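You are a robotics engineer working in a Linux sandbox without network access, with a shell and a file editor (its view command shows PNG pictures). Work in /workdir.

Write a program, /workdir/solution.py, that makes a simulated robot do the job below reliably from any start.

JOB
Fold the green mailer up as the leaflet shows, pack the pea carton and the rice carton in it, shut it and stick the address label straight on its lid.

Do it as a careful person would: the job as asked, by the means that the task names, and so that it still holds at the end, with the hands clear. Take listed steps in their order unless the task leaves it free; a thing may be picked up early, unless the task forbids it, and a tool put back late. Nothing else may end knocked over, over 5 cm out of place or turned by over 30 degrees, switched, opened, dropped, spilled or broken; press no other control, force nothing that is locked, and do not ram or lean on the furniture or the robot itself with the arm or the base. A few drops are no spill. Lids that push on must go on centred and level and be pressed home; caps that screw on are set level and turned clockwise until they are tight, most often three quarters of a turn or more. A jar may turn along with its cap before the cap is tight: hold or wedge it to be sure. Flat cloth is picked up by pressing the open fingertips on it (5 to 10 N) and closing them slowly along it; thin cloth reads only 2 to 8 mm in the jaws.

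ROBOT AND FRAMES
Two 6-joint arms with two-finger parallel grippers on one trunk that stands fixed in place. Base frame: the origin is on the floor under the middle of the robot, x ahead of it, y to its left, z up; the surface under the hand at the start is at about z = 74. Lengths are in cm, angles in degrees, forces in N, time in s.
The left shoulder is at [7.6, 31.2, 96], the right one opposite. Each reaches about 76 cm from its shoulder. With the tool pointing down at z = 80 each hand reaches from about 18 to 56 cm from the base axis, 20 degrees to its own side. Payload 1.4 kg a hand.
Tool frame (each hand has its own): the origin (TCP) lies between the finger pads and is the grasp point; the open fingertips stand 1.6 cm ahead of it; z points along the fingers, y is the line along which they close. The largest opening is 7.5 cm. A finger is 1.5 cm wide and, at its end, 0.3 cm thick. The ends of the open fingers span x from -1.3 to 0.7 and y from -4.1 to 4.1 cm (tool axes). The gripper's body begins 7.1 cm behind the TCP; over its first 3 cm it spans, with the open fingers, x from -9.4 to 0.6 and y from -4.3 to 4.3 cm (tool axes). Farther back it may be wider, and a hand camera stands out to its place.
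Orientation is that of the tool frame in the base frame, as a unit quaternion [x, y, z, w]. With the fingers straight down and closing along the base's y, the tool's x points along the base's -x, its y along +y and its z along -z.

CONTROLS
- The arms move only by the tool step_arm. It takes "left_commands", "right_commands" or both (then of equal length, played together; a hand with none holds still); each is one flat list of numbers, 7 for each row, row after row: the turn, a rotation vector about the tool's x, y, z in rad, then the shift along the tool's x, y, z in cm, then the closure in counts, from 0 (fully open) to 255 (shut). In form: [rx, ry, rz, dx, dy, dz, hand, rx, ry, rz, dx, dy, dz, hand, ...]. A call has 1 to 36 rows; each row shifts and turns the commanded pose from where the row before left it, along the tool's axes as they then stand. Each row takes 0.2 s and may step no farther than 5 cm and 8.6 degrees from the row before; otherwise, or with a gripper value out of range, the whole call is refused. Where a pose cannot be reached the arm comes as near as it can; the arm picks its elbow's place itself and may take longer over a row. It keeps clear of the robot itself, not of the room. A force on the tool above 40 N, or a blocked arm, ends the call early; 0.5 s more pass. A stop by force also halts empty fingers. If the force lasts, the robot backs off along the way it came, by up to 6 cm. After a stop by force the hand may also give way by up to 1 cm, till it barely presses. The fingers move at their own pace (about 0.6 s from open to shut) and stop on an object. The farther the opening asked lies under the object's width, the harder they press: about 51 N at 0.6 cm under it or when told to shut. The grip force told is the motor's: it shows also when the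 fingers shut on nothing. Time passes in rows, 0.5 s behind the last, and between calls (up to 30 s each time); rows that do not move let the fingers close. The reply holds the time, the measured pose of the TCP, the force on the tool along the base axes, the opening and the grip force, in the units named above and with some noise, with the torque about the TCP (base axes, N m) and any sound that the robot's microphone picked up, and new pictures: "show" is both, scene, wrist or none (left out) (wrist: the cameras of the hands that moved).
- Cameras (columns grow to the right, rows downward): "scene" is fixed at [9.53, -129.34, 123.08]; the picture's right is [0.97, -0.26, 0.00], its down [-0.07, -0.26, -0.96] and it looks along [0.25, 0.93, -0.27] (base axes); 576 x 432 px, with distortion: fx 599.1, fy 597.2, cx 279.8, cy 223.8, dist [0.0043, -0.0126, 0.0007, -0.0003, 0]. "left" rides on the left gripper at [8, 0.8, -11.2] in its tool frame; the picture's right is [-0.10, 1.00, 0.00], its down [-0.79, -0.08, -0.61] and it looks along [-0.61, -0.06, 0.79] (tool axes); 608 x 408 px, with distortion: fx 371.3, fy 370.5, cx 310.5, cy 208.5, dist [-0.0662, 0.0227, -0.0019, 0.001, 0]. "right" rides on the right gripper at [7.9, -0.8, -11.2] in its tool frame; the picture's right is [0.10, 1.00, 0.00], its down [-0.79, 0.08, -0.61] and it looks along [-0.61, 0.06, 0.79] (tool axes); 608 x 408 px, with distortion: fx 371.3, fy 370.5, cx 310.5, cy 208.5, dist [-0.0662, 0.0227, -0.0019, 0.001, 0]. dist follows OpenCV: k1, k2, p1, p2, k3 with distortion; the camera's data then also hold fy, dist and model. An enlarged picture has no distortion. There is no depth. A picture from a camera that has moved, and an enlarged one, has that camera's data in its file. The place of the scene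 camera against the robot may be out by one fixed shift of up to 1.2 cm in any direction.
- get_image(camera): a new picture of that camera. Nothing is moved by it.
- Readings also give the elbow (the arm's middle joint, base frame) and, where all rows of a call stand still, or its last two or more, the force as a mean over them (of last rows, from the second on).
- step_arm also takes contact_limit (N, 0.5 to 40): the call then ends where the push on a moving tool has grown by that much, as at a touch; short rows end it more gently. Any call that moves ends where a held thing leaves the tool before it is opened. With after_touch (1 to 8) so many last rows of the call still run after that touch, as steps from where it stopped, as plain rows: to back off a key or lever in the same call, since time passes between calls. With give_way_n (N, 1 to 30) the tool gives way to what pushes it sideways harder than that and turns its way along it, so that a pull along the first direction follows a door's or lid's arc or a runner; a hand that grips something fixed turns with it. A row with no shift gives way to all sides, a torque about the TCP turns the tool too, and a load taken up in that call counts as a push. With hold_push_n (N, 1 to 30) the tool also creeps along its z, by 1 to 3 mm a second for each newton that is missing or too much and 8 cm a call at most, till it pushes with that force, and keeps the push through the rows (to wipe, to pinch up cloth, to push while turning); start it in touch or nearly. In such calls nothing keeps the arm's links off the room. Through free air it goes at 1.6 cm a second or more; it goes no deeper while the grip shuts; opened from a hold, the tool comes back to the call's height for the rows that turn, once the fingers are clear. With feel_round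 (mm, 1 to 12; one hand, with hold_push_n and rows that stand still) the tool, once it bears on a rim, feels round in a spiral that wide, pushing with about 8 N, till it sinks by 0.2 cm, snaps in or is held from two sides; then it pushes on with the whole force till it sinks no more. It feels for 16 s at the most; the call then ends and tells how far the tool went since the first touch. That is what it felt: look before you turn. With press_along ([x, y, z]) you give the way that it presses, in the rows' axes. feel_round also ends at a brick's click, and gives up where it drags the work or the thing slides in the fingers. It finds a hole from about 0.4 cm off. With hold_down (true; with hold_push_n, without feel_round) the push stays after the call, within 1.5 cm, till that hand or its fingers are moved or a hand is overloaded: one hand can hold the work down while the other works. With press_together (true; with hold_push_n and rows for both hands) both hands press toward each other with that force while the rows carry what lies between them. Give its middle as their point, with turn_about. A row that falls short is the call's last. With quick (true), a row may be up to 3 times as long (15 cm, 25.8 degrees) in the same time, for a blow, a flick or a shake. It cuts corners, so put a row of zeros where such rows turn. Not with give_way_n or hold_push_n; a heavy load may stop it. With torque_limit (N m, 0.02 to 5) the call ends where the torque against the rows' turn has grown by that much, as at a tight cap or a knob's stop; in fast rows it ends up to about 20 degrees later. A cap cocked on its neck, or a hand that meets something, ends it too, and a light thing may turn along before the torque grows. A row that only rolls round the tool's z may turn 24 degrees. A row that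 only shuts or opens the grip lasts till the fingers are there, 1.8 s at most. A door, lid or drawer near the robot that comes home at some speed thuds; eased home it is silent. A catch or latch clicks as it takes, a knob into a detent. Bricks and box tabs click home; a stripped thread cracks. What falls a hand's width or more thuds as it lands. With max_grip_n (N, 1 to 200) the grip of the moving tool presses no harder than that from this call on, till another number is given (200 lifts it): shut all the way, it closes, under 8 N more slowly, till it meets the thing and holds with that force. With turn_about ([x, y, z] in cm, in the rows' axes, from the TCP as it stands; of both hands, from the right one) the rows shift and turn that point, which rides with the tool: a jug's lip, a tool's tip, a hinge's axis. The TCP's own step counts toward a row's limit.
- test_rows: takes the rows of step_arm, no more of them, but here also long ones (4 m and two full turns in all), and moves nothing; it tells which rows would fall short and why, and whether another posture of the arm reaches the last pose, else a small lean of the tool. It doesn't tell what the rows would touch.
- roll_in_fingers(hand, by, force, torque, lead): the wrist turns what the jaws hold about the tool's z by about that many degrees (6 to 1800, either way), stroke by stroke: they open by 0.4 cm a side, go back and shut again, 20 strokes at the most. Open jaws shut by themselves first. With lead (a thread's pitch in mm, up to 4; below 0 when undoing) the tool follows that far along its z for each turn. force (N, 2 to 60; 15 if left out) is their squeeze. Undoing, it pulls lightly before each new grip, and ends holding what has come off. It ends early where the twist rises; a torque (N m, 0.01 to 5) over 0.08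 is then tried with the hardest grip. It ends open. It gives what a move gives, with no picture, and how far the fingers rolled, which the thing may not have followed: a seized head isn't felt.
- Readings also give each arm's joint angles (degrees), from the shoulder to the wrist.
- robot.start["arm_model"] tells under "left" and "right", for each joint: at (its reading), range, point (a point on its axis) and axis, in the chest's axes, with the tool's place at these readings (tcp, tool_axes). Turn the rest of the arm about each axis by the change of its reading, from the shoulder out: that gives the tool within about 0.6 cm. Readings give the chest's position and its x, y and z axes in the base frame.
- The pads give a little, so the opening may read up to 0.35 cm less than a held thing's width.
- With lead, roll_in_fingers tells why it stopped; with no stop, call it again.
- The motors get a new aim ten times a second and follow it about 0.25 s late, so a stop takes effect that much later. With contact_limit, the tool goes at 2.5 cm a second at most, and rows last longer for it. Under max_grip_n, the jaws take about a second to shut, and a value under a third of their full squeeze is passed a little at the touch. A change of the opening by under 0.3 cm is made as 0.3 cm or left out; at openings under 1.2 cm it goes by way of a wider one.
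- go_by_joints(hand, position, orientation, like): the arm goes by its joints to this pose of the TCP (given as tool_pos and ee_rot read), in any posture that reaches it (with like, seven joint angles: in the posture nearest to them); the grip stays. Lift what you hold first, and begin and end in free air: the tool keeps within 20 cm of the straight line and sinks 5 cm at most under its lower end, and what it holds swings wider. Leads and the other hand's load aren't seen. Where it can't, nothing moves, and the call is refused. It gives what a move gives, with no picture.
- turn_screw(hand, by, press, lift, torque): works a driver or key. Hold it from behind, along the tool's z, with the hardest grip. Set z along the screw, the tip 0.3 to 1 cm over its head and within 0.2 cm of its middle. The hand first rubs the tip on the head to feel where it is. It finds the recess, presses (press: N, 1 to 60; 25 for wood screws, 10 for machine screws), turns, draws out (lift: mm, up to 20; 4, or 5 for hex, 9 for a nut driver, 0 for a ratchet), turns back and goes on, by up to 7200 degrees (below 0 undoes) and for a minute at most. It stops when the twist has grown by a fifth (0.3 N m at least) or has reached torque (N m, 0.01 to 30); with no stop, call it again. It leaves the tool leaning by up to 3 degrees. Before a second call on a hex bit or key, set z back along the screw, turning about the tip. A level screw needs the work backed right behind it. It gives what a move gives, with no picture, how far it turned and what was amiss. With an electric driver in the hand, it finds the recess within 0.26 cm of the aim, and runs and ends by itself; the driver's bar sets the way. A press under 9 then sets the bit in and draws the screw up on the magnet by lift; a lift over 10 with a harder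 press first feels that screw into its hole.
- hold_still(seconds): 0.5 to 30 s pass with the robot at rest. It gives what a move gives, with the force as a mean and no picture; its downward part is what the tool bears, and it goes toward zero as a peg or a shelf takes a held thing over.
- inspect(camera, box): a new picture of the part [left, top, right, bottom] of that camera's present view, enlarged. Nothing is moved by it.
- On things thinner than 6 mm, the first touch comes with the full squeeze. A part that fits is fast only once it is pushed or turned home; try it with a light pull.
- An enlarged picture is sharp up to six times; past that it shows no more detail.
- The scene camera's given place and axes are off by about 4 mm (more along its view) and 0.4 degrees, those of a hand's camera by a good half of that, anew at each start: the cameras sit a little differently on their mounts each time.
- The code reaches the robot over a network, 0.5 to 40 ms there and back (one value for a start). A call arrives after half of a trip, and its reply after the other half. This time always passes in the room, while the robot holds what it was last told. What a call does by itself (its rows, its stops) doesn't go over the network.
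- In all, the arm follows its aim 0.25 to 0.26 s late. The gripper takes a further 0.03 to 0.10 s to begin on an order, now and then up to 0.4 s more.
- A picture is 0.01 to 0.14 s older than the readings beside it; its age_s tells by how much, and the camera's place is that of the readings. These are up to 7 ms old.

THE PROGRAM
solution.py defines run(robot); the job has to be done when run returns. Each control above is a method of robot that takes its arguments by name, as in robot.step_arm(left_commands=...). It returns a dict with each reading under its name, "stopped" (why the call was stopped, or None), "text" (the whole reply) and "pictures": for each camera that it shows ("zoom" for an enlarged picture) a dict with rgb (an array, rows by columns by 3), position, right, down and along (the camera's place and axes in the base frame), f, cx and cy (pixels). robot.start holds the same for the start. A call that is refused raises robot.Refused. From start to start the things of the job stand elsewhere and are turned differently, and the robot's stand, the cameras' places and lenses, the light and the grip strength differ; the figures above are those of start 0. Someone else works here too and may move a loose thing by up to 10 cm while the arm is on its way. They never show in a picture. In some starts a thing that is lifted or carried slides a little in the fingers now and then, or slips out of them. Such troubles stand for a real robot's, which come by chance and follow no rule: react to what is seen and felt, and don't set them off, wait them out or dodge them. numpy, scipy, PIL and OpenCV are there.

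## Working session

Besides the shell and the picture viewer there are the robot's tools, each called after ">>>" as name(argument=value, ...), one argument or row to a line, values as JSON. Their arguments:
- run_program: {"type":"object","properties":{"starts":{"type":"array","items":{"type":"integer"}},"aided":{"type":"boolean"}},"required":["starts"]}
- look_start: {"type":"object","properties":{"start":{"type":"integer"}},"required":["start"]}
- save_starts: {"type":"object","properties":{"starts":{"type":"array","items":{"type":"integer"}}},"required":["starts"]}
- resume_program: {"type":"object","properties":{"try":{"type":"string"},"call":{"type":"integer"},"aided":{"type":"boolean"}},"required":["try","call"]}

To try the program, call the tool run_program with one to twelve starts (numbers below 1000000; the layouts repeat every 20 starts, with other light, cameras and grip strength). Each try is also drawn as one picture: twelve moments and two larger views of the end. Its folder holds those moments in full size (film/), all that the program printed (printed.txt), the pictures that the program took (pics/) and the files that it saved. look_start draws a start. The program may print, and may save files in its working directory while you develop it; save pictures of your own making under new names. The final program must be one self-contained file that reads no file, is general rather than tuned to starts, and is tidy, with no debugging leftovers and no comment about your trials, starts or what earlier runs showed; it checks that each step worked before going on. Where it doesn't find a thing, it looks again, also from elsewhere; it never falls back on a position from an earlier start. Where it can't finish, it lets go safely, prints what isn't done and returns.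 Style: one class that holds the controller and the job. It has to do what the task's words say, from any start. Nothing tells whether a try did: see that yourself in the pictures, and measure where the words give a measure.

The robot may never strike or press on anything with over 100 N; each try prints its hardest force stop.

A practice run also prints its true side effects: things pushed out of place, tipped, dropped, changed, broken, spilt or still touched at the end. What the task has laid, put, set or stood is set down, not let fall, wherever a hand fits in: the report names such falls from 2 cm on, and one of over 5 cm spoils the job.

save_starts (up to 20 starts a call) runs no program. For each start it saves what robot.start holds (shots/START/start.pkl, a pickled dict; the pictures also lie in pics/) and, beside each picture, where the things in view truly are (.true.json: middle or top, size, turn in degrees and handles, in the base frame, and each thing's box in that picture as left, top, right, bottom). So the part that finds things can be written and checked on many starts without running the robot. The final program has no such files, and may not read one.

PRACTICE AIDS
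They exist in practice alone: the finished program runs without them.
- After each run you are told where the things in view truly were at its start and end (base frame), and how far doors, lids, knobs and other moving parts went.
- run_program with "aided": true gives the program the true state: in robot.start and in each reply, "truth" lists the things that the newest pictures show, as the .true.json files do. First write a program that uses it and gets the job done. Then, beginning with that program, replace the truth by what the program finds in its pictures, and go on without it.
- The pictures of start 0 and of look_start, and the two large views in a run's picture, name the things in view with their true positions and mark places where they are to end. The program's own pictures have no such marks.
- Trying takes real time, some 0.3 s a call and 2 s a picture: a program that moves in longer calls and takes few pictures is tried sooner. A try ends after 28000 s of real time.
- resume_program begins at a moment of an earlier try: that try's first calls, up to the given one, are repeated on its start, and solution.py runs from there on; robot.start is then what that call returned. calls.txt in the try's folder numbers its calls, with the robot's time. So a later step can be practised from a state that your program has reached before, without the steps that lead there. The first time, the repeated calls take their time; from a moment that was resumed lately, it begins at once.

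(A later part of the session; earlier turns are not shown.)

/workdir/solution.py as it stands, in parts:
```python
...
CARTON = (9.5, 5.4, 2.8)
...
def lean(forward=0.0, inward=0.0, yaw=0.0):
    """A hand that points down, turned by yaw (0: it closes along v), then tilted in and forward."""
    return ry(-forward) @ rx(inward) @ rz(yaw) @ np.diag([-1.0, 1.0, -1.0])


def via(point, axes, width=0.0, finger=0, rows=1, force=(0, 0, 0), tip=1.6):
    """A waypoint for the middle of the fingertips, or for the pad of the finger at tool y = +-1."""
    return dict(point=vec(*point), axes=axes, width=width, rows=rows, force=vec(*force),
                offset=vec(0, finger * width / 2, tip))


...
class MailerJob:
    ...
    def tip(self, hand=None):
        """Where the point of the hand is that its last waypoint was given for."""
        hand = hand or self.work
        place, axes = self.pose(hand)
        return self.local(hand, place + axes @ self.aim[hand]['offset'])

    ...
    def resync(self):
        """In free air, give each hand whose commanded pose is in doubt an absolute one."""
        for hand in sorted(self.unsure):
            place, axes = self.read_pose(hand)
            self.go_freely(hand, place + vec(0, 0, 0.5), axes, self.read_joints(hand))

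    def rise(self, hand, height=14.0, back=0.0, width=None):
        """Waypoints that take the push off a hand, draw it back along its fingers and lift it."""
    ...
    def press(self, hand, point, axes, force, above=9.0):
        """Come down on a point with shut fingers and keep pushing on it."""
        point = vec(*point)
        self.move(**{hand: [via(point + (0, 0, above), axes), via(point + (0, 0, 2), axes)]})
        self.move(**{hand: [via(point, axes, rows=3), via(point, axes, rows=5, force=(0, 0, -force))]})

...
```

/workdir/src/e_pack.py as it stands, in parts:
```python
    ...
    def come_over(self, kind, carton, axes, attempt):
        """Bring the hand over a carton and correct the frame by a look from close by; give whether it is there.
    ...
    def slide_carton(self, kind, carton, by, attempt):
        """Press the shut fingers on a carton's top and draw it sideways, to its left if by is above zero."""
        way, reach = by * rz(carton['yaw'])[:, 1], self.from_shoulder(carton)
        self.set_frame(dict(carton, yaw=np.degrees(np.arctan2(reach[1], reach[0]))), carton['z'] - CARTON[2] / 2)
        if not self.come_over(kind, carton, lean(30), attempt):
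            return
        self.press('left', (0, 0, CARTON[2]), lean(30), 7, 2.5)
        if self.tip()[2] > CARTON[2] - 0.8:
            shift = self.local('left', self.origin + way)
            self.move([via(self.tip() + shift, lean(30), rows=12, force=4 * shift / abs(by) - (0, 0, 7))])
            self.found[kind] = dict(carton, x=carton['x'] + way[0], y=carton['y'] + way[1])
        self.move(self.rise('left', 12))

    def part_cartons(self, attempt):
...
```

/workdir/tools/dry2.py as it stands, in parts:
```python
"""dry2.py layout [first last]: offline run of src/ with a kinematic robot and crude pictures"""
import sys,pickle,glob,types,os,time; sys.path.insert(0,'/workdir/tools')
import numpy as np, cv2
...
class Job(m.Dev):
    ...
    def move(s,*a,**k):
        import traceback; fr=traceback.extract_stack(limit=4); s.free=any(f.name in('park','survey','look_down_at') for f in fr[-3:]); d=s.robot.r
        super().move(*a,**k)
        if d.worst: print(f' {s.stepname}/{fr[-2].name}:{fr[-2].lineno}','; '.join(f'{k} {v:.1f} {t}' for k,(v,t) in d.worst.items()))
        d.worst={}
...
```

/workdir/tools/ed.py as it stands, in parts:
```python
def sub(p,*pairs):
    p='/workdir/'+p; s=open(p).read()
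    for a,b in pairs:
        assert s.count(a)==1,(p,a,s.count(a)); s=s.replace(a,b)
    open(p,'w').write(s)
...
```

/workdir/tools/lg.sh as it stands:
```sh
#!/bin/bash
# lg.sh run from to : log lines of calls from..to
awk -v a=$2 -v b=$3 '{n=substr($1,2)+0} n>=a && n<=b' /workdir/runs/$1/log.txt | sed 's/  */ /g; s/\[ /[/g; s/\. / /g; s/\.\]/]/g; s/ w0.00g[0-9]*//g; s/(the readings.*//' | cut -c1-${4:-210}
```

>>> run_program(
  starts=[302,342,352,316,430,421],
  aided=true,
)

```text
start 302: the program ran to its end; ended at 161 s after 128 calls; force stops 0; side effects: none; picture: runs/126_start302/film.png
truly, at the start (base frame, cm): green mailer middle [48.4, -8.8, 74.1], turned -129.0 degrees; pea carton middle [51.5, 21.0, 76.3], turned -82.0 degrees; green mailer inside top [48.7, -9.1, 74.3], turned -129.0 degrees; rice carton middle [62.4, 22.0, 76.3], turned -89.0 degrees; address label middle [46.7, -54.3, 82.4], turned -76.0 degrees; green mailer right front ear middle [33.6, -13.2, 74.1], turned to -0.0 degrees (shut 90.0, open 0.0); green mailer right wall top middle [38.2, -21.2, 74.1], turned to 0.0 degrees (shut 90.0, open 0.0); green mailer right inner wall middle [36.4, -23.5, 74.1], turned to 0.0 degrees (shut 90.0, open 0.0); green mailer right outer wall middle [40.1, -18.9, 74.1], turned to 0.0 degrees (shut 90.0, open 0.0); green mailer front wall middle [41.6, -3.3, 74.1], turned to 0.0 degrees (shut 90.0, open 0.0); green mailer right back ear middle [47.0, -24.2, 74.1], turned to 0.0 degrees (shut 90.0, open 0.0); green mailer back wall middle [55.2, -14.4, 74.1], turned to -0.0 degrees (shut 90.0, open 0.0); green mailer right lid wing middle [55.0, -28.6, 74.1], turned to 0.0 degrees (shut 90.0, open 0.0); green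 mailer left front ear middle [49.7, 6.5, 74.1], turned to -0.0 degrees (shut 90.0, open 0.0); green mailer left outer wall middle [56.6, 1.2, 74.1], turned to 0.0 degrees (shut 90.0, open 0.0); green mailer lid middle [61.9, -19.9, 74.1], turned to 0.0 degrees (shut 90.0, open 0.0)
truly, at the end (base frame, cm): green mailer middle [43.6, -10.1, 74.1], turned -93.0 degrees; pea carton middle [43.5, -13.8, 75.7], turned -3.0 degrees; green mailer inside top [44.0, -10.1, 74.3], turned -93.0 degrees; rice carton middle [43.3, -5.7, 75.7], turned -5.0 degrees; address label middle [46.7, -54.3, 82.4], turned -76.0 degrees; green mailer left inner wall middle [44.6, 8.8, 74.2], turned to 0.2 degrees (shut 90.0, open 0.0); green mailer right inner wall middle [42.6, -29.0, 74.2], turned to 0.1 degrees (shut 90.0, open 0.0); green mailer left wall top middle [44.5, 5.9, 74.2], turned to -0.2 degrees (shut 90.0, open 0.0); green mailer right wall top middle [42.7, -26.0, 74.2], turned to -0.1 degrees (shut 90.0, open 0.0); green mailer left outer wall middle [44.3, 2.9, 74.2], turned to 0.0 degrees (shut 90.0, open 0.0); green mailer right outer wall middle [42.9, -23.1, 74.2], turned to 0.3 degrees (shut 90.0, open 0.0); green mailer left front ear middle [35.6, 3.1, 74.2], turned to 0.1 degrees (shut 90.0, open 0.0); green mailer right front ear middle [34.2, -22.3, 74.2], turned to 0.0 degrees (shut 90.0, open 0.0); green mailer left back ear middle [52.9, 2.1, 74.2], turned to 0.0 degrees (shut 90.0, open 0.0); green mailer right back ear middle [51.6, -23.2, 74.2], turned to 0.0 degrees (shut 90.0, open 0.0); green mailer front wall middle [34.8, -9.6, 74.2], turned to 0.2 degrees (shut 90.0, open 0.0)
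truly, parts that move: green mailer right front ear turns from 90 (shut) to 0 (open) degrees: -0 at the start, -0 to -0 on the way, 0 at the end; green mailer right wall top turns from 90 (shut) to 0 (open) degrees: 0 at the start, -0.2 to 0 on the way, -0.1 at the end; green mailer right inner wall turns from 90 (shut) to 0 (open) degrees: 0 at the start, 0 to 0.2 on the way, 0.1 at the end; green mailer right outer wall turns from 90 (shut) to 0 (open) degrees: 0 at the start, 0 to 0.3 on the way, 0.3 at the end; green mailer front wall turns from 90 (shut) to 0 (open) degrees: 0 at the start, 0 to 0.2 on the way, 0.2 at the end; green mailer right back ear turns from 90 (shut) to 0 (open) degrees: 0 at the start, 0 to 0 on the way, 0 at the end; green mailer back wall turns from 90 (shut) to 0 (open) degrees: -0 at the start, -0 to -0 on the way, 0 at the end; green mailer right lid wing turns from 90 (shut) to 0 (open) degrees: 0 at the start, 0 to 0 on the way, 0 at the end
FAILED place_blank 0 57

start 342: the program ran to its end; ended at 159 s after 126 calls; force stops 0; side effects: none; picture: runs/126_start342/film.png
truly, at the start (base frame, cm): green mailer middle [48.4, -8.8, 74.1], turned -129.0 degrees; pea carton middle [51.5, 21.0, 76.3], turned -82.0 degrees; green mailer inside top [48.7, -9.1, 74.3], turned -129.0 degrees; rice carton middle [62.4, 22.0, 76.3], turned -89.0 degrees; address label middle [46.7, -54.3, 82.4], turned -76.0 degrees; green mailer right front ear middle [33.6, -13.2, 74.1], turned to -0.0 degrees (shut 90.0, open 0.0); green mailer right wall top middle [38.2, -21.2, 74.1], turned to 0.0 degrees (shut 90.0, open 0.0); green mailer right inner wall middle [36.4, -23.5, 74.1], turned to 0.0 degrees (shut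 90.0, open 0.0); green mailer right outer wall middle [40.1, -18.9, 74.1], turned to 0.0 degrees (shut 90.0, open 0.0); green mailer front wall middle [41.6, -3.3, 74.1], turned to 0.0 degrees (shut 90.0, open 0.0); green mailer right back ear middle [47.0, -24.2, 74.1], turned to 0.0 degrees (shut 90.0, open 0.0); green mailer back wall middle [55.2, -14.4, 74.1], turned to -0.0 degrees (shut 90.0, open 0.0); green mailer right lid wing middle [55.0, -28.6, 74.1], turned to 0.0 degrees (shut 90.0, open 0.0); green mailer left front ear middle [49.7, 6.5, 74.1], turned to -0.0 degrees (shut 90.0, open 0.0); green mailer left outer wall middle [56.6, 1.2, 74.1], turned to 0.0 degrees (shut 90.0, open 0.0); green mailer lid middle [61.9, -19.9, 74.1], turned to 0.0 degrees (shut 90.0, open 0.0)
truly, at the end (base frame, cm): green mailer middle [44.2, -10.2, 74.1], turned -91.0 degrees; pea carton middle [43.8, -13.6, 75.7], turned -2.0 degrees; green mailer inside top [44.6, -10.2, 74.3], turned -91.0 degrees; rice carton middle [44.2, -6.1, 75.7], turned -2.0 degrees; address label middle [46.7, -54.3, 82.4], turned -76.0 degrees; green mailer left inner wall middle [44.6, 8.7, 74.2], turned to 0.2 degrees (shut 90.0, open 0.0); green mailer left wall top middle [44.6, 5.8, 74.2], turned to -0.2 degrees (shut 90.0, open 0.0); green mailer right inner wall middle [43.7, -29.1, 74.2], turned to 0.1 degrees (shut 90.0, open 0.0); green mailer right wall top middle [43.8, -26.2, 74.2], turned to -0.1 degrees (shut 90.0, open 0.0); green mailer left outer wall middle [44.5, 2.8, 74.2], turned to 0.0 degrees (shut 90.0, open 0.0); green mailer left front ear middle [35.8, 2.7, 74.2], turned to 0.1 degrees (shut 90.0, open 0.0); green mailer right outer wall middle [43.8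, -23.2, 74.2], turned to 0.0 degrees (shut 90.0, open 0.0); green mailer right front ear middle [35.2, -22.7, 74.2], turned to 0.0 degrees (shut 90.0, open 0.0); green mailer left back ear middle [53.2, 2.3, 74.2], turned to 0.0 degrees (shut 90.0, open 0.0); green mailer right back ear middle [52.5, -23.1, 74.2], turned to 0.0 degrees (shut 90.0, open 0.0); green mailer front wall middle [35.4, -10.0, 74.2], turned to 0.1 degrees (shut 90.0, open 0.0)
truly, parts that move: green mailer right front ear turns from 90 (shut) to 0 (open) degrees: -0 at the start, -0 to -0 on the way, 0 at the end; green mailer right wall top turns from 90 (shut) to 0 (open) degrees: 0 at the start, -0.2 to 0 on the way, -0.1 at the end; green mailer right inner wall turns from 90 (shut) to 0 (open) degrees: 0 at the start, 0 to 0.3 on the way, 0.1 at the end; green mailer right outer wall turns from 90 (shut) to 0 (open) degrees: 0 at the start, 0 to 0 on the way, 0 at the end; green mailer front wall turns from 90 (shut) to 0 (open) degrees: 0 at the start, 0 to 0.1 on the way, 0.1 at the end; green mailer right back ear turns from 90 (shut) to 0 (open) degrees: 0 at the start, 0 to 0 on the way, 0 at the end; green mailer back wall turns from 90 (shut) to 0 (open) degrees: -0 at the start, -0 to -0 on the way, 0 at the end; green mailer right lid wing turns from 90 (shut) to 0 (open) degrees: 0 at the start, 0 to 0 on the way, 0 at the end
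FAILED place_blank 0 56

start 352: the program ran to its end; ended at 146 s after 117 calls; force stops 0; side effects: none; picture: runs/126_start352/film.png
truly, at the start (base frame, cm): green mailer middle [47.8, -8.0, 74.1], turned -114.0 degrees; pea carton middle [52.0, 28.8, 76.3], turned -85.0 degrees; green mailer inside top [48.2, -8.2, 74.3], turned -114.0 degrees; rice carton middle [63.0, 29.1, 76.3], turned -92.0 degrees; address label middle [48.2, -39.6, 82.4], turned -85.0 degrees; green mailer right front ear middle [34.8, -16.1, 74.1], turned to -0.0 degrees (shut 90.0, open 0.0); green mailer right wall top middle [41.4, -22.6, 74.1], turned to 0.0 degrees (shut 90.0, open 0.0); green mailer right outer wall middle [42.6, -19.9, 74.1], turned to 0.0 degrees (shut 90.0, open 0.0); green mailer right inner wall middle [40.2, -25.3, 74.1], turned to 0.0 degrees (shut 90.0, open 0.0); green mailer front wall middle [39.8, -4.5, 74.1], turned to 0.0 degrees (shut 90.0, open 0.0); green mailer right back ear middle [50.6, -23.1, 74.1], turned to 0.0 degrees (shut 90.0, open 0.0); green mailer back wall middle [55.9, -11.6, 74.1], turned to -0.0 degrees (shut 90.0, open 0.0); label feeder middle [51.8, -39.3, 78.6], turned -85.0 degrees; green mailer right lid wing middle [59.5, -25.3, 74.1], turned to 0.0 degrees (shut 90.0, open 0.0); green mailer left front ear middle [45.0, 7.1, 74.1], turned to -0.0 degrees (shut 90.0, open 0.0); green mailer lid middle [63.8, -15.1, 74.1], turned to -0.0 degrees (shut 90.0, open 0.0)
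truly, at the end (base frame, cm): green mailer middle [43.8, -4.6, 74.1], turned -89.0 degrees; pea carton middle [43.8, -8.1, 75.7], turned 1.0 degrees; green mailer inside top [44.2, -4.6, 74.3], turned -89.0 degrees; rice carton middle [43.4, -0.1, 75.7], turned 180.0 degrees; address label middle [48.2, -39.6, 82.4], turned -85.0 degrees; green mailer right inner wall middle [44.0, -23.5, 74.2], turned to 0.1 degrees (shut 90.0, open 0.0); green mailer left inner wall middle [43.6, 14.3, 74.2], turned to 0.2 degrees (shut 90.0, open 0.0); green mailer right wall top middle [44.0, -20.6, 74.2], turned to -0.1 degrees (shut 90.0, open 0.0); green mailer left wall top middle [43.6, 11.4, 74.2], turned to -0.2 degrees (shut 90.0, open 0.0); green mailer right outer wall middle [44.0, -17.6, 74.2], turned to 0.1 degrees (shut 90.0, open 0.0); green mailer left outer wall middle [43.6, 8.4, 74.2], turned to 0.1 degrees (shut 90.0, open 0.0); green mailer right front ear middle [35.3, -17.4, 74.2], turned to 0.0 degrees (shut 90.0, open 0.0); green mailer left front ear middle [35.0, 8.0, 74.2], turned to 0.1 degrees (shut 90.0, open 0.0); green mailer right back ear middle [52.6, -17.2, 74.2], turned to 0.0 degrees (shut 90.0, open 0.0); green mailer left back ear middle [52.3, 8.2, 74.2], turned to 0.0 degrees (shut 90.0, open 0.0); label feeder middle [51.8, -39.3, 78.6], turned -85.0 degrees
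truly, parts that move: green mailer right front ear turns from 90 (shut) to 0 (open) degrees: -0 at the start, -0 to -0 on the way, 0 at the end; green mailer right wall top turns from 90 (shut) to 0 (open) degrees: 0 at the start, -0.2 to 0 on the way, -0.1 at the end; green mailer right outer wall turns from 90 (shut) to 0 (open) degrees: 0 at the start, 0 to 0.1 on the way, 0.1 at the end; green mailer right inner wall turns from 90 (shut) to 0 (open) degrees: 0 at the start, 0 to 0.3 on the way, 0.1 at the end; green mailer front wall turns from 90 (shut) to 0 (open) degrees: 0 at the start, 0 to 0.2 on the way, 0.2 at the end; green mailer right back ear turns from 90 (shut) to 0 (open) degrees: 0 at the start, 0 to 0 on the way, 0 at the end; green mailer back wall turns from 90 (shut) to 0 (open) degrees: -0 at the start, -0 to -0 on the way, 0 at the end; green mailer right lid wing turns from 90 (shut) to 0 (open) degrees: 0 at the start, 0 to 0 on the way, 0 at the end
FAILED place_blank 0 53

start 316: the program ran to its end; ended at 125 s after 101 calls; force stops 0; side effects: none; picture: runs/126_start316/film.png
truly, at the start (base frame, cm): green mailer middle [42.4, -5.3, 74.1], turned -112.0 degrees; pea carton middle [46.8, 26.4, 76.3], turned -91.0 degrees; green mailer inside top [42.8, -5.5, 74.3], turned -112.0 degrees; rice carton middle [57.8, 25.7, 76.3], turned -98.0 degrees; address label middle [42.6, -47.6, 82.4], turned -83.0 degrees; green mailer right front ear middle [29.6, -13.8, 74.1], turned to -0.0 degrees (shut 90.0, open 0.0); green mailer right outer wall middle [37.5, -17.4, 74.1], turned to 0.0 degrees (shut 90.0, open 0.0); green mailer right wall top middle [36.4, -20.1, 74.1], turned to 0.0 degrees (shut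 90.0, open 0.0); green mailer right inner wall middle [35.3, -22.9, 74.1], turned to 0.0 degrees (shut 90.0, open 0.0); green mailer front wall middle [34.3, -2.0, 74.1], turned to 0.0 degrees (shut 90.0, open 0.0); green mailer right back ear middle [45.7, -20.4, 74.1], turned to 0.0 degrees (shut 90.0, open 0.0); green mailer back wall middle [50.6, -8.7, 74.1], turned to -0.0 degrees (shut 90.0, open 0.0); green mailer left front ear middle [39.2, 9.7, 74.1], turned to -0.0 degrees (shut 90.0, open 0.0); green mailer right lid wing middle [54.6, -22.3, 74.1], turned to 0.0 degrees (shut 90.0, open 0.0); green mailer left outer wall middle [47.4, 6.7, 74.1], turned to 0.0 degrees (shut 90.0, open 0.0); green mailer lid middle [58.6, -12.0, 74.1], turned to -0.0 degrees (shut 90.0, open 0.0)
truly, at the end (base frame, cm): green mailer middle [39.9, -6.6, 74.1], turned -93.0 degrees; pea carton middle [39.7, -10.1, 75.7], turned -4.0 degrees; green mailer inside top [40.3, -6.6, 74.3], turned -93.0 degrees; rice carton middle [39.8, -2.2, 75.7], turned 176.0 degrees; address label middle [42.6, -47.6, 82.4], turned -83.0 degrees; green mailer right inner wall middle [38.8, -25.4, 74.2], turned to 0.2 degrees (shut 90.0, open 0.0); green mailer right wall top middle [38.9, -22.5, 74.2], turned to -0.2 degrees (shut 90.0, open 0.0); green mailer left inner wall middle [40.9, 12.3, 74.2], turned to 0.2 degrees (shut 90.0, open 0.0); green mailer left wall top middle [40.8, 9.4, 74.2], turned to -0.2 degrees (shut 90.0, open 0.0); green mailer right outer wall middle [39.1, -19.5, 74.2], turned to 0.1 degrees (shut 90.0, open 0.0); green mailer left outer wall middle [40.6, 6.4, 74.2], turned to 0.0 degrees (shut 90.0, open 0.0); green mailer right front ear middle [30.5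, -18.7, 74.2], turned to 0.0 degrees (shut 90.0, open 0.0); green mailer left front ear middle [31.9, 6.6, 74.2], turned to 0.0 degrees (shut 90.0, open 0.0); green mailer right back ear middle [47.8, -19.7, 74.2], turned to 0.1 degrees (shut 90.0, open 0.0); green mailer left back ear middle [49.2, 5.6, 74.2], turned to 0.0 degrees (shut 90.0, open 0.0); green mailer front wall middle [31.1, -6.1, 74.2], turned to 0.1 degrees (shut 90.0, open 0.0)
truly, parts that move: green mailer right front ear turns from 90 (shut) to 0 (open) degrees: -0 at the start, -0 to -0 on the way, 0 at the end; green mailer right outer wall turns from 90 (shut) to 0 (open) degrees: 0 at the start, 0 to 0.1 on the way, 0.1 at the end; green mailer right wall top turns from 90 (shut) to 0 (open) degrees: 0 at the start, -0.2 to 0 on the way, -0.2 at the end; green mailer right inner wall turns from 90 (shut) to 0 (open) degrees: 0 at the start, 0 to 0.2 on the way, 0.2 at the end; green mailer front wall turns from 90 (shut) to 0 (open) degrees: 0 at the start, 0 to 0.1 on the way, 0.1 at the end; green mailer right back ear turns from 90 (shut) to 0 (open) degrees: 0 at the start, 0 to 0.1 on the way, 0.1 at the end; green mailer back wall turns from 90 (shut) to 0 (open) degrees: -0 at the start, -0 to -0 on the way, 0 at the end; green mailer left front ear turns from 90 (shut) to 0 (open) degrees: -0 at the start, -0 to -0 on the way, 0 at the end

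start 430: the program ran to its end; ended at 191 s after 150 calls; force stops 4, the hardest at 50 N; side effects: none; picture: runs/126_start430/film.png
truly, at the start (base frame, cm): green mailer middle [40.4, -1.9, 74.1], turned -114.0 degrees; pea carton middle [37.6, 34.1, 76.3], turned -84.0 degrees; green mailer inside top [40.8, -2.1, 74.3], turned -114.0 degrees; rice carton middle [48.6, 34.7, 76.3], turned -91.0 degrees; address label middle [40.6, -35.3, 82.4], turned -80.0 degrees; green mailer right front ear middle [27.4, -10.1, 74.1], turned to -0.0 degrees (shut 90.0, open 0.0); green mailer right outer wall middle [35.2, -13.9, 74.1], turned to 0.0 degrees (shut 90.0, open 0.0); green mailer right wall top middle [34.0, -16.6, 74.1], turned to 0.0 degrees (shut 90.0, open 0.0); green mailer right inner wall middle [32.9, -19.3, 74.1], turned to 0.0 degrees (shut 90.0, open 0.0); green mailer front wall middle [32.4, 1.6, 74.1], turned to 0.0 degrees (shut 90.0, open 0.0); green mailer right back ear middle [43.3, -17.1, 74.1], turned to 0.0 degrees (shut 90.0, open 0.0); green mailer left front ear middle [37.5, 13.2, 74.1], turned to -0.0 degrees (shut 90.0, open 0.0); green mailer back wall middle [48.5, -5.5, 74.1], turned to -0.0 degrees (shut 90.0, open 0.0); green mailer left outer wall middle [45.6, 10.0, 74.1], turned to 0.0 degrees (shut 90.0, open 0.0); green mailer left wall top middle [46.8, 12.7, 74.1], turned to 0.0 degrees (shut 90.0, open 0.0); green mailer left inner wall middle [48.0, 15.4, 74.1], turned to 0.0 degrees (shut 90.0, open 0.0)
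truly, at the end (base frame, cm): green mailer middle [39.2, 0.1, 74.1], turned -92.0 degrees; pea carton middle [39.1, -3.1, 75.7], turned 178.0 degrees; green mailer inside top [39.6, 0.1, 74.3], turned -92.0 degrees; rice carton middle [39.1, 4.5, 75.7], turned 177.0 degrees; address label middle [40.6, -35.3, 82.4], turned -80.0 degrees; green mailer right inner wall middle [38.6, -18.8, 74.2], turned to 0.3 degrees (shut 90.0, open 0.0); green mailer left inner wall middle [39.8, 19.0, 74.2], turned to 0.2 degrees (shut 90.0, open 0.0); green mailer right wall top middle [38.7, -15.9, 74.2], turned to -0.3 degrees (shut 90.0, open 0.0); green mailer left wall top middle [39.7, 16.1, 74.2], turned to -0.2 degrees (shut 90.0, open 0.0); green mailer right outer wall middle [38.8, -12.9, 74.2], turned to 0.0 degrees (shut 90.0, open 0.0); green mailer left outer wall middle [39.6, 13.1, 74.2], turned to 0.1 degrees (shut 90.0, open 0.0); green mailer right front ear middle [30.1, -12.3, 74.2], turned to 0.0 degrees (shut 90.0, open 0.0); green mailer left front ear middle [30.9, 13.1, 74.2], turned to 0.0 degrees (shut 90.0, open 0.0); label feeder middle [44.3, -34.7, 78.6], turned -80.0 degrees; green mailer right back ear middle [47.4, -12.9, 74.2], turned to 0.1 degrees (shut 90.0, open 0.0); green mailer left back ear middle [48.3, 12.5, 74.2], turned to 0.1 degrees (shut 90.0, open 0.0)
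truly, parts that move: green mailer right front ear turns from 90 (shut) to 0 (open) degrees: -0 at the start, -0 to -0 on the way, 0 at the end; green mailer right outer wall turns from 90 (shut) to 0 (open) degrees: 0 at the start, 0 to 0 on the way, 0 at the end; green mailer right wall top turns from 90 (shut) to 0 (open) degrees: 0 at the start, -0.3 to 0 on the way, -0.3 at the end; green mailer right inner wall turns from 90 (shut) to 0 (open) degrees: 0 at the start, 0 to 0.4 on the way, 0.3 at the end; green mailer front wall turns from 90 (shut) to 0 (open) degrees: 0 at the start, 0 to 0.1 on the way, 0.1 at the end; green mailer right back ear turns from 90 (shut) to 0 (open) degrees: 0 at the start, 0 to 0.1 on the way, 0.1 at the end; green mailer left front ear turns from 90 (shut) to 0 (open) degrees: -0 at the start, -0 to -0 on the way, 0 at the end; green mailer back wall turns from 90 (shut) to 0 (open) degrees: -0 at the start, -0 to -0 on the way, 0 at the end
FAILED pack p 0 74
FAILED pack p 1 104

start 421: the program ran to its end; ended at 206 s after 156 calls; force stops 2, the hardest at 48 N; side effects: none; picture: runs/126_start421/film.png
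truly, at the start (base frame, cm): green mailer middle [41.4, -4.9, 74.1], turned -72.0 degrees; pea carton middle [39.9, 32.5, 76.3], turned -87.0 degrees; green mailer inside top [41.7, -4.8, 74.3], turned -72.0 degrees; rice carton middle [50.9, 32.5, 76.3], turned -94.0 degrees; address label middle [38.3, -44.3, 82.4], turned -71.0 degrees; green mailer left inner wall middle [35.7, 13.2, 74.1], turned to 0.0 degrees (shut 90.0, open 0.0); green mailer left wall top middle [36.5, 10.4, 74.1], turned to 0.0 degrees (shut 90.0, open 0.0); green mailer front wall middle [33.0, -7.5, 74.1], turned to 0.0 degrees (shut 90.0, open 0.0); green mailer left outer wall middle [37.4, 7.5, 74.1], turned to 0.0 degrees (shut 90.0, open 0.0); green mailer left front ear middle [29.3, 4.6, 74.1], turned to -0.0 degrees (shut 90.0, open 0.0); green mailer right front ear middle [36.9, -19.6, 74.1], turned to -0.0 degrees (shut 90.0, open 0.0); green mailer left back ear middle [45.8, 9.8, 74.1], turned to 0.0 degrees (shut 90.0, open 0.0); green mailer right outer wall middle [45.3, -17.3, 74.1], turned to 0.0 degrees (shut 90.0, open 0.0); green mailer right wall top middle [46.2, -20.1, 74.1], turned to 0.0 degrees (shut 90.0, open 0.0); green mailer right inner wall middle [47.1, -22.9, 74.1], turned to 0.0 degrees (shut 90.0, open 0.0); green mailer back wall middle [49.8, -2.2, 74.1], turned to -0.0 degrees (shut 90.0, open 0.0)
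truly, at the end (base frame, cm): green mailer middle [39.6, -1.7, 74.1], turned -88.0 degrees; pea carton middle [39.8, -5.1, 75.7], turned 2.0 degrees; green mailer inside top [40.0, -1.7, 74.3], turned -88.0 degrees; rice carton middle [39.3, 2.8, 75.7], turned 1.0 degrees; address label middle [38.3, -44.3, 82.4], turned -71.0 degrees; green mailer right inner wall middle [40.4, -20.6, 74.2], turned to 0.3 degrees (shut 90.0, open 0.0); green mailer left inner wall middle [38.7, 17.2, 74.2], turned to 0.2 degrees (shut 90.0, open 0.0); green mailer right wall top middle [40.3, -17.7, 74.2], turned to -0.2 degrees (shut 90.0, open 0.0); green mailer left wall top middle [38.9, 14.3, 74.2], turned to -0.2 degrees (shut 90.0, open 0.0); green mailer right outer wall middle [40.1, -14.7, 74.2], turned to 0.1 degrees (shut 90.0, open 0.0); green mailer left outer wall middle [39.0, 11.3, 74.2], turned to 0.0 degrees (shut 90.0, open 0.0); green mailer right front ear middle [31.5, -14.8, 74.2], turned to 0.0 degrees (shut 90.0, open 0.0); green mailer left front ear middle [30.3, 10.6, 74.2], turned to 0.1 degrees (shut 90.0, open 0.0); green mailer right back ear middle [48.8, -14.0, 74.2], turned to 0.1 degrees (shut 90.0, open 0.0); green mailer left back ear middle [47.7, 11.4, 74.2], turned to 0.0 degrees (shut 90.0, open 0.0); parcel goods board middle [45.4, 32.5, 75.9], turned -90.0 degrees
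truly, parts that move: green mailer left inner wall turns from 90 (shut) to 0 (open) degrees: 0 at the start, 0 to 0.2 on the way, 0.2 at the end; green mailer left wall top turns from 90 (shut) to 0 (open) degrees: 0 at the start, -0.2 to 0 on the way, -0.2 at the end; green mailer front wall turns from 90 (shut) to 0 (open) degrees: 0 at the start, 0 to 0.1 on the way, 0.1 at the end; green mailer left outer wall turns from 90 (shut) to 0 (open) degrees: 0 at the start, 0 to 0.1 on the way, 0 at the end; green mailer left front ear turns from 90 (shut) to 0 (open) degrees: -0 at the start, -0 to 0.1 on the way, 0.1 at the end; green mailer right front ear turns from 90 (shut) to 0 (open) degrees: -0 at the start, -0 to -0 on the way, 0 at the end; green mailer left back ear turns from 90 (shut) to 0 (open) degrees: 0 at the start, 0 to 0 on the way, 0 at the end; green mailer right outer wall turns from 90 (shut) to 0 (open) degrees: 0 at the start, 0 to 0.1 on the way, 0.1 at the end
FAILED pack p 0 73
FAILED pack p 1 104
```

```bash
cd /workdir; for r in 430 421; do echo == $r; tools/lg.sh 126_start$r 1 999 200 | sed -n '/STEP 8/,/DONE pack p/p' | grep -v "park.both\|LOOK\|look_down\|doubt" | head -50; done; grep -h "slide_carton" runs/126_start3*/log.txt | sed 's/  */ /g' | cut -c1-170
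```

```text
== 430
[52] STEP 8 pack p 0 t 48.8 real 109
[53] pack L[-3.2 -26.2 19 ] d[-0.2 -0.2 -0 ] F[-4 0 -2] w7.52g0 a0 R[-4 -25 17.1] d[0 0 0.1] F[4 1 1] w7.48g0 a0 >> x=39.1 y=0.2 yaw=-2
[55] THING rice err [-0.1 0.32 0.01] -0.1 true [48.6, 34.7, 76.3] -91.0 0 {}
[56] come_over L[-1.7 -0 7 ] d[-0.2 -0 -0 ] F[0 0 2] w7.52g0 a0 
[57] THING rice err [0.14 0.1 -0.03] -0.4 true [48.6, 34.7, 76.3] -91.0 0 {}
[58] slide_carton.press L[-0 -0 4.7] d[-0 -0 -0.1] F[-1 -1 1] a0 
[59] slide_carton.press L[-0.2 -0.1 2.9] d[-0.2 -0.1 0.1] F[-5 0 13] a0 
[60] slide_carton L[-6.6 -1.1 2.9] d[0.1 -0.1 -0 ] F[6 2 6] a0 >> rice[42.7, 35.0, 76.3]-89.0/0
[61] slide_carton L[-6.3 -1.1 9.8] d[0.2 -0.1 0.1] F[0 0 -3] a0 
[61] SABOTAGE
[62] pack L[-2.9 -26.1 19 ] d[0.1 -0.1 -0 ] F[-1 -1 -1] w7.48g0 a0 R[-4 -25 17.1] d[-0 0 0.1] F[3 1 1] w7.48g0 a0 
[64] THING pea err [-0.17 0.17 0.01] -0.5 true [37.2, 34.1, 76.3] -87.0 0 {}
[65] come_over L[-1.5 0 7 ] d[0 0 -0] F[-1 1 2] w7.48g0 a0 
[66] THING pea err [-0.05 0.25 0.01] -0.6 true [37.2, 34.1, 76.3] -87.0 0 {}
[67] pick_carton L[-0.9 0.1 4.3] d[0.1 0.1 2.3] F[-3 -5 18] w7.44g0 a1 
[68] pack L[-0.9 -0.1 16.2] d[-0 -0.1 0.1] F[0 0 -2] w7.48g0 a0 
[74] FAILED pack p | 39.1 0.2 -2
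[74] STEP 8 pack p 1 t 82.6 real 170
[77] pack L[-3 -26.1 19 ] d[0 -0.1 0 ] F[-4 0 -2] w7.48g0 a0 R[-3.9 -25 17.1] d[0.1 -0 0.1] F[3 1 1] w7.48g0 a0 
[79] THING rice err [-0.14 0.36 0.02] -0.4 true [42.7, 35.0, 76.3] -89.0 0 {}
[81] THING pea err [-0.15 0.06 0.01] -0.8 true [37.2, 34.1, 76.3] -87.0 0 {}
[82] come_over L[-1.7 -0.1 6.8] d[-0.2 -0.1 -0.2] F[0 -2 3] w7.48g0 a0 
[83] THING pea err [0.17 0.02 -0.02] -0.7 true [37.2, 34.1, 76.3] -87.0 0 {}
[84] slide_carton.press L[-0.4 -0.2 4.7] d[-0.4 -0.2 -0.1] F[-2 0 0] a1 
[85] slide_carton.press L[-0.2 -0.1 2.9] d[-0.2 -0.1 0.1] F[-3 -1 13] a0 
[86] slide_carton L[-2.2 -0.3 2.9] d[0 0 0] F[5 0 5] a0 left hand out of reach, approached as far as the arm can: row 8 (row 8: the arm would meet the robot's body; s >> pea [35.8, 34.0, 76.3]-87.0/0
[87] slide_carton L[-5.6 -0.4 7.7] d[-3.4 -0.1 -2 ] F[0 1 -2] a10 >> pea [33.1, 33.7, 76.3]-87.0/0
[89] THING pea err [-0.32 0.11 0.01] -0.6 true [33.1, 33.7, 76.3] -87.0 0 {}
[90] come_over L[-1.7 -4.2 5.1] d[-0.2 -4.2 -1.9] F[0 -1 1] w7.48g0 a10 
[91] THING pea err [-0.12 0.3 -0.02] -1.9 true [33.1, 33.7, 76.3] -87.0 0 {}
[92] STOP stopped in row 5 (left hand): the force on the tool passed its limit at 50 N 
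[93] STOP stopped in row 6 (left hand): the force on the tool passed its limit at 44 N 
[94] STOP stopped in row 8 (left hand): the force on the tool passed its limit at 44 N 
[95] STOP stopped in row 10 (left hand): the force on the tool passed its limit at 44 N 
[95] move L[-1.5 -5.4 5.4] d[0 0 0] F[0 0 2] w7.48g0 a0 stopped in row 10 (left hand): the force on the tool passed its limit at 44 N 
[95] move L[-1.5 -5.4 5.4] d[0 0 0] F[0 0 2] w7.48g0 a0 stopped in row 10 (left hand): the force on the tool passed its limit at 44 N 
[95] move L[-1.5 -5.4 5.4] d[0 0 0] F[0 0 2] w7.48g0 a0 stopped in row 10 (left hand): the force on the tool passed its limit at 44 N 
[95] pick_carton L[-1.5 -5.4 5.4] d[0 0 0] F[0 0 2] w7.48g0 a0 stopped in row 10 (left hand): the force on the tool passed its limit at 44 N 
[95] RAISED stopped in row 10 (left hand): the force on the tool passed its limit at 44 N 
[97] retreat L[-3.5 -4.3 17.7] d[-0 0.4 -0.4] F[0 0 -3] w7.48g0 a2 R[-59.9 0.6 21.6] d[-0.1 -0 0.2] F[1 1 -1] w7.48g0 a0 
[104] FAILED pack p | 39.1 0.2 -2
[104] STEP 8 pack p 2 t 125.5 real 252
[107] pack L[-2.9 -26 19 ] d[0.1 -0 -0 ] F[-2 0 0] w7.48g0 a0 R[-3.9 -25 17 ] d[0.1 0 0 ] F[4 2 2] w7.48g0 a0 
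[109] THING rice err [-0.14 0.3 -0.01] -0.0 true [42.8, 35.1, 76.3] -89.0 0 {}
[111] THING pea err [-0.16 0.13 0.02] -0.1 true [32.3, 33.9, 76.3] -92.0 0 {}
[113] THING pea err [-0.18 0.14 0.02] -0.1 true [32.3, 33.9, 76.3] -92.0 0 {}
[114] come_over L[-1.4 -0 7 ] d[0.1 -0 0 ] F[-1 0 2] w7.48g0 a0 
[115] THING pea err [-0.05 0.18 0.02] -0.2 true [32.3, 33.9, 76.3] -92.0 0 {}
[116] pick_carton L[-0.9 0.6 1.9] d[0.1 -0 -0.1] F[-1 0 2] w7.48g0 a0 
[117] pick_carton L[-0.8 0.3 1.7] d[0.2 -0.3 -0.3] F[0 2 1] w5.36g23 a1 
== 421
[50] STEP 8 pack p 0 t 46.1 real 110
[51] pack L[-2.9 -26 19.1] d[0.1 -0 0.1] F[4 1 0] w7.45g0 a0 R[-3.8 -24.9 17.3] d[0.2 0.1 0.3] F[3 1 1] w7.45g0 a0 >> x=39.5 y=-1.7 yaw=2
[54] THING rice err [-0.15 0.38 -0.01] 0.2 true [50.9, 32.5, 76.3] -94.0 0 {}
[55] come_over L[-1.4 0 6.9] d[0.1 0 -0.1] F[1 0 2] w7.45g0 a0 
[56] THING rice err [-0.15 0.13 -0.06] 0.1 true [50.9, 32.5, 76.3] -94.0 0 {}
[57] slide_carton.press L[-0.1 -0.1 4.6] d[-0.1 -0.1 -0.2] F[0 0 1] a1 
[58] slide_carton.press L[0 -0 2.8] d[0 -0 0] F[-1 0 10] a0 
[59] slide_carton L[-6.3 -0.8 2.8] d[0.2 0 0 ] F[7 1 6] a1 >> rice[45.1, 32.7, 76.3]-92.0/0
[60] slide_carton L[-6.3 -0.8 9.8] d[-0.1 0 0 ] F[-2 0 -3] a1 
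[60] SABOTAGE
[61] pack L[-2.9 -25.9 19 ] d[0.1 0.1 -0 ] F[1 0 -2] w7.50g0 a0 R[-3.9 -25 17.2] d[0.1 0 0.2] F[1 1 0] w7.45g0 a0 
[63] THING pea err [-0.34 0.28 0.01] -0.1 true [39.6, 32.5, 76.3] -90.0 0 {}
[64] come_over L[-1.5 0.1 6.9] d[-0 0.1 -0.1] F[-1 1 0] w7.50g0 a0 
[65] THING pea err [-0.26 0.26 -0.02] 0.1 true [39.6, 32.5, 76.3] -90.0 0 {}
[66] pick_carton L[-0.9 0.1 4.1] d[0.1 0.1 2.1] F[-3 -5 18] w7.45g0 a1 
[67] pack L[-0.9 0.3 16.1] d[0 0.2 0 ] F[1 -1 -2] w7.50g0 a0 
[73] FAILED pack p | 39.5 -1.7 2
[73] STEP 8 pack p 1 t 82.8 real 182
[76] pack L[-3.1 -26 19 ] d[-0.1 0 -0 ] F[2 1 -1] w7.50g0 a0 R[-3.9 -25 17.2] d[0.1 -0 0.2] F[0 1 0] w7.45g0 a0 
[78] THING rice err [-0.39 0.45 0.03] 0.2 true [45.2, 32.7, 76.3] -92.0 0 {}
[80] THING pea err [-0.25 0.25 0.02] -0.3 true [39.6, 32.5, 76.3] -90.0 0 {}
[81] come_over L[-1.5 0 6.9] d[-0 0 -0.1] F[0 -1 0] w7.50g0 a0 
[82] THING pea err [-0.29 0.1 -0.01] -0.0 true [39.6, 32.5, 76.3] -90.0 0 {}
[83] slide_carton.press L[0.1 -0.1 4.7] d[0.1 -0.1 -0.1] F[1 0 1] a0 
[84] slide_carton.press L[-0.1 -0.1 2.9] d[-0.1 -0.1 0.1] F[-3 -1 13] a0 
[85] slide_carton L[-2.9 -0.3 2.9] d[0 0 0] F[4 0 7] a0 left hand out of reach, approached as far as the arm can: row 10 (row 10: the arm would meet the robot's body; >> pea [37.2, 32.3, 76.3]-90.0/0
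[86] slide_carton L[-7.1 -0.3 7.3] d[-4.2 -0 -2.4] F[0 0 -2] a11 >> pea [34.0, 32.2, 76.3]-89.0/0
[88] THING pea err [-0.47 0.23 0 ] 0.1 true [34.0, 32.2, 76.3] -89.0 0 {}
[89] come_over L[-1.6 -4.8 5.2] d[-0.1 -4.8 -1.8] F[-2 0 5] w7.49g0 a12 
[90] THING pea err [-0.31 0.33 -0.05] -1.9 true [34.0, 32.2, 76.3] -89.0 0 {}
[91] STOP stopped in row 5 (left hand): the force on the tool passed its limit at 48 N 
[92] STOP stopped in row 6 (left hand): the force on the tool passed its limit at 43 N 
[93] move L[-0.9 -0 1.7] d[0.1 -0 -0.3] F[-1 -1 7] w7.50g0 a1 >> pea [41.1, 32.8, 76.3]-86.0/0 rice[46.5, 33.1, 76.3]-86.0/0
[93] move L[-0.9 -0 1.7] d[0.1 -0 -0.3] F[-1 -1 7] w7.50g0 a1 
[93] pick_carton L[-0.9 -0 1.7] d[0.1 -0 -0.3] F[-1 -1 7] w7.50g0 a1 
[94] pick_carton L[-0.7 -0.1 1.7] d[0.3 -0.1 -0.3] F[-2 0 5] a1 
[95] pick_carton L[-2.8 0.3 14.6] d[0.2 0.3 -0.4] F[1 0 -2] w7.50g0 a2 >> pea [43.2, 32.9, 76.3]-84.0/0 rice[48.7, 33.3, 76.3]-84.0/0
[96] pack L[-2.7 0.6 15.7] d[0.1 0.3 -0.5] F[0 0 -3] w7.50g0 a2 
[104] FAILED pack p | 39.5 -1.7 2
[104] STEP 8 pack p 2 t 127.6 real 269
[107] pack L[-3.1 -26.1 19 ] d[-0.1 -0.1 0 ] F[2 1 0] w7.50g0 a0 R[-3.9 -25 17.1] d[0.1 0 0.1] F[5 1 1] w7.45g0 a0 
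[109] THING rice err [-0.42 0.38 0.02] 0.3 true [48.7, 33.3, 76.3] -84.0 0 {}
[111] THING pea err [-0.22 0.35 -0.02] 0.7 true [43.2, 32.9, 76.3] -84.0 0 {}
[112] come_over L[-1.4 -0.1 6.9] d[0.1 -0.1 -0.1] F[-2 -1 2] w7.50g0 a0 
[113] THING pea err [-0.13 0.18 -0.07] 0.9 true [43.2, 32.9, 76.3] -84.0 0 {}
[114] slide_carton.press L[0.1 -0.1 4.8] d[0.1 -0.1 -0 ] F[-2 0 1] a0 
[115] slide_carton.press L[-0.1 -0.1 2.9] d[-0.1 -0.1 0.1] F[-4 0 12] a0 
[116] slide_carton L[-4.4 -0.1 2.9] d[-0.2 -0.1 0 ] F[5 0 7] a1 >> pea [39.5, 32.6, 76.3]-84.0/0
[117] slide_carton L[-4.3 -0 10 ] d[0.1 0 0.2] F[-1 -1 -2] a1 
[119] THING pea err [-0.19 0.24 -0.01] 0.5 true [39.5, 32.6, 76.3] -84.0 0 {}
[104] slide_carton.press L[ 0.1 -0.1 4.7] d[ 0.1 -0.1 -0.1] F[-3 0 2] w0.00g37 a0 
[105] slide_carton.press L[-0.2 -0.1 3.1] d[-0.2 -0.1 0.3] F[ 2 0 10] w0.00g36 a0 
[106] slide_carton L[-8.1 1. 3. ] d[ 0. 0. -0.1] F[ 7 -1 6] w0.00g37 a1 >> rice[54.8, 22.3, 76.3]-89.0/0
[107] slide_carton L[-8.1 1. 9.9] d[-0. 0. 0.1] F[ 0 -1 -3] w0.00g37 a0 
[102] slide_carton.press L[0. 0.1 5. ] d[0. 0.1 0.2] F[-2 0 1] w0.00g41 a1 
[103] slide_carton.press L[-0.3 0.1 2.9] d[-0.3 0.1 0.1] F[ 3 0 10] w0.00g41 a1 
[104] slide_carton L[-8.3 1.3 2.9] d[-0.1 0.2 -0.1] F[ 6 -1 7] w0.00g41 a0 >> rice[54.6, 22.2, 76.3]-89.0/0
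[105] slide_carton L[-8.3 1.2 9.8] d[ 0. -0.1 -0. ] F[-2 0 -2] w0.00g40 a0 
[94] slide_carton.press L[-0.1 -0.1 4.6] d[-0.1 -0.1 -0.2] F[-6 0 0] w0.00g38 a0 
[95] slide_carton.press L[-0.2 -0. 2.8] d[-0.2 -0. 0. ] F[-6 0 9] w0.00g38 a0 
[96] slide_carton L[-8.3 -0.3 2.8] d[-0.1 -0. 0. ] F[7 1 8] w0.00g38 a0 >> rice[55.3, 29.2, 76.3]-92.0/0
[97] slide_carton L[-8.3 -0.4 9.7] d[-0.1 -0. -0. ] F[ 0 0 -3] w0.00g39 a0 
```

```bash
cd /workdir; python3 - <<'E'
import sys; sys.path.insert(0,'/workdir/tools')
from ed import sub
sub('src/e_pack.py',
("""        if not self.come_over(kind, carton, lean(30), attempt):
            return
        self.press('left', (0, 0, CARTON[2]), lean(30), 7, 2.5)
""","""        axes = lean(np.interp(np.linalg.norm(reach + way), (25, 42), (10, 30)))
        if not self.come_over(kind, carton, axes, attempt):
            return
        self.press('left', (0, 0, CARTON[2]), axes, 7, 2.5)
"""),
("via(self.tip() + shift, lean(30), rows=12,","via(self.tip() + shift, axes, rows=12,"),
("""        self.move(self.rise('left', 12))
""","""        self.move(self.rise('left', 14))
        self.resync()
"""))
E
tools/mk2.sh final; python3 -c "import ast;ast.parse(open('solution.py').read())"; awk 'length>120' solution.py; wc -l solution.py; grep -n "Dev\|TRACE\|open(" solution.py; diff <(cat tools/final_122.py) solution.py | grep -c '^[<>]'; tail -3 solution.py; timeout 100 python3 tools/dry2.py 1 2>&1 | grep "FAILED\|Not fin\|^t \|Error"; cp solution.py tools/final_127.py; rm -rf /tmp/src_127; cp -r src /tmp/src_127
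```

```text
1891 solution.py
79

def run(robot):
    MailerJob(robot).run()
FAILED shut_lid 0 301
t 735 at 40.0 -2.9
```

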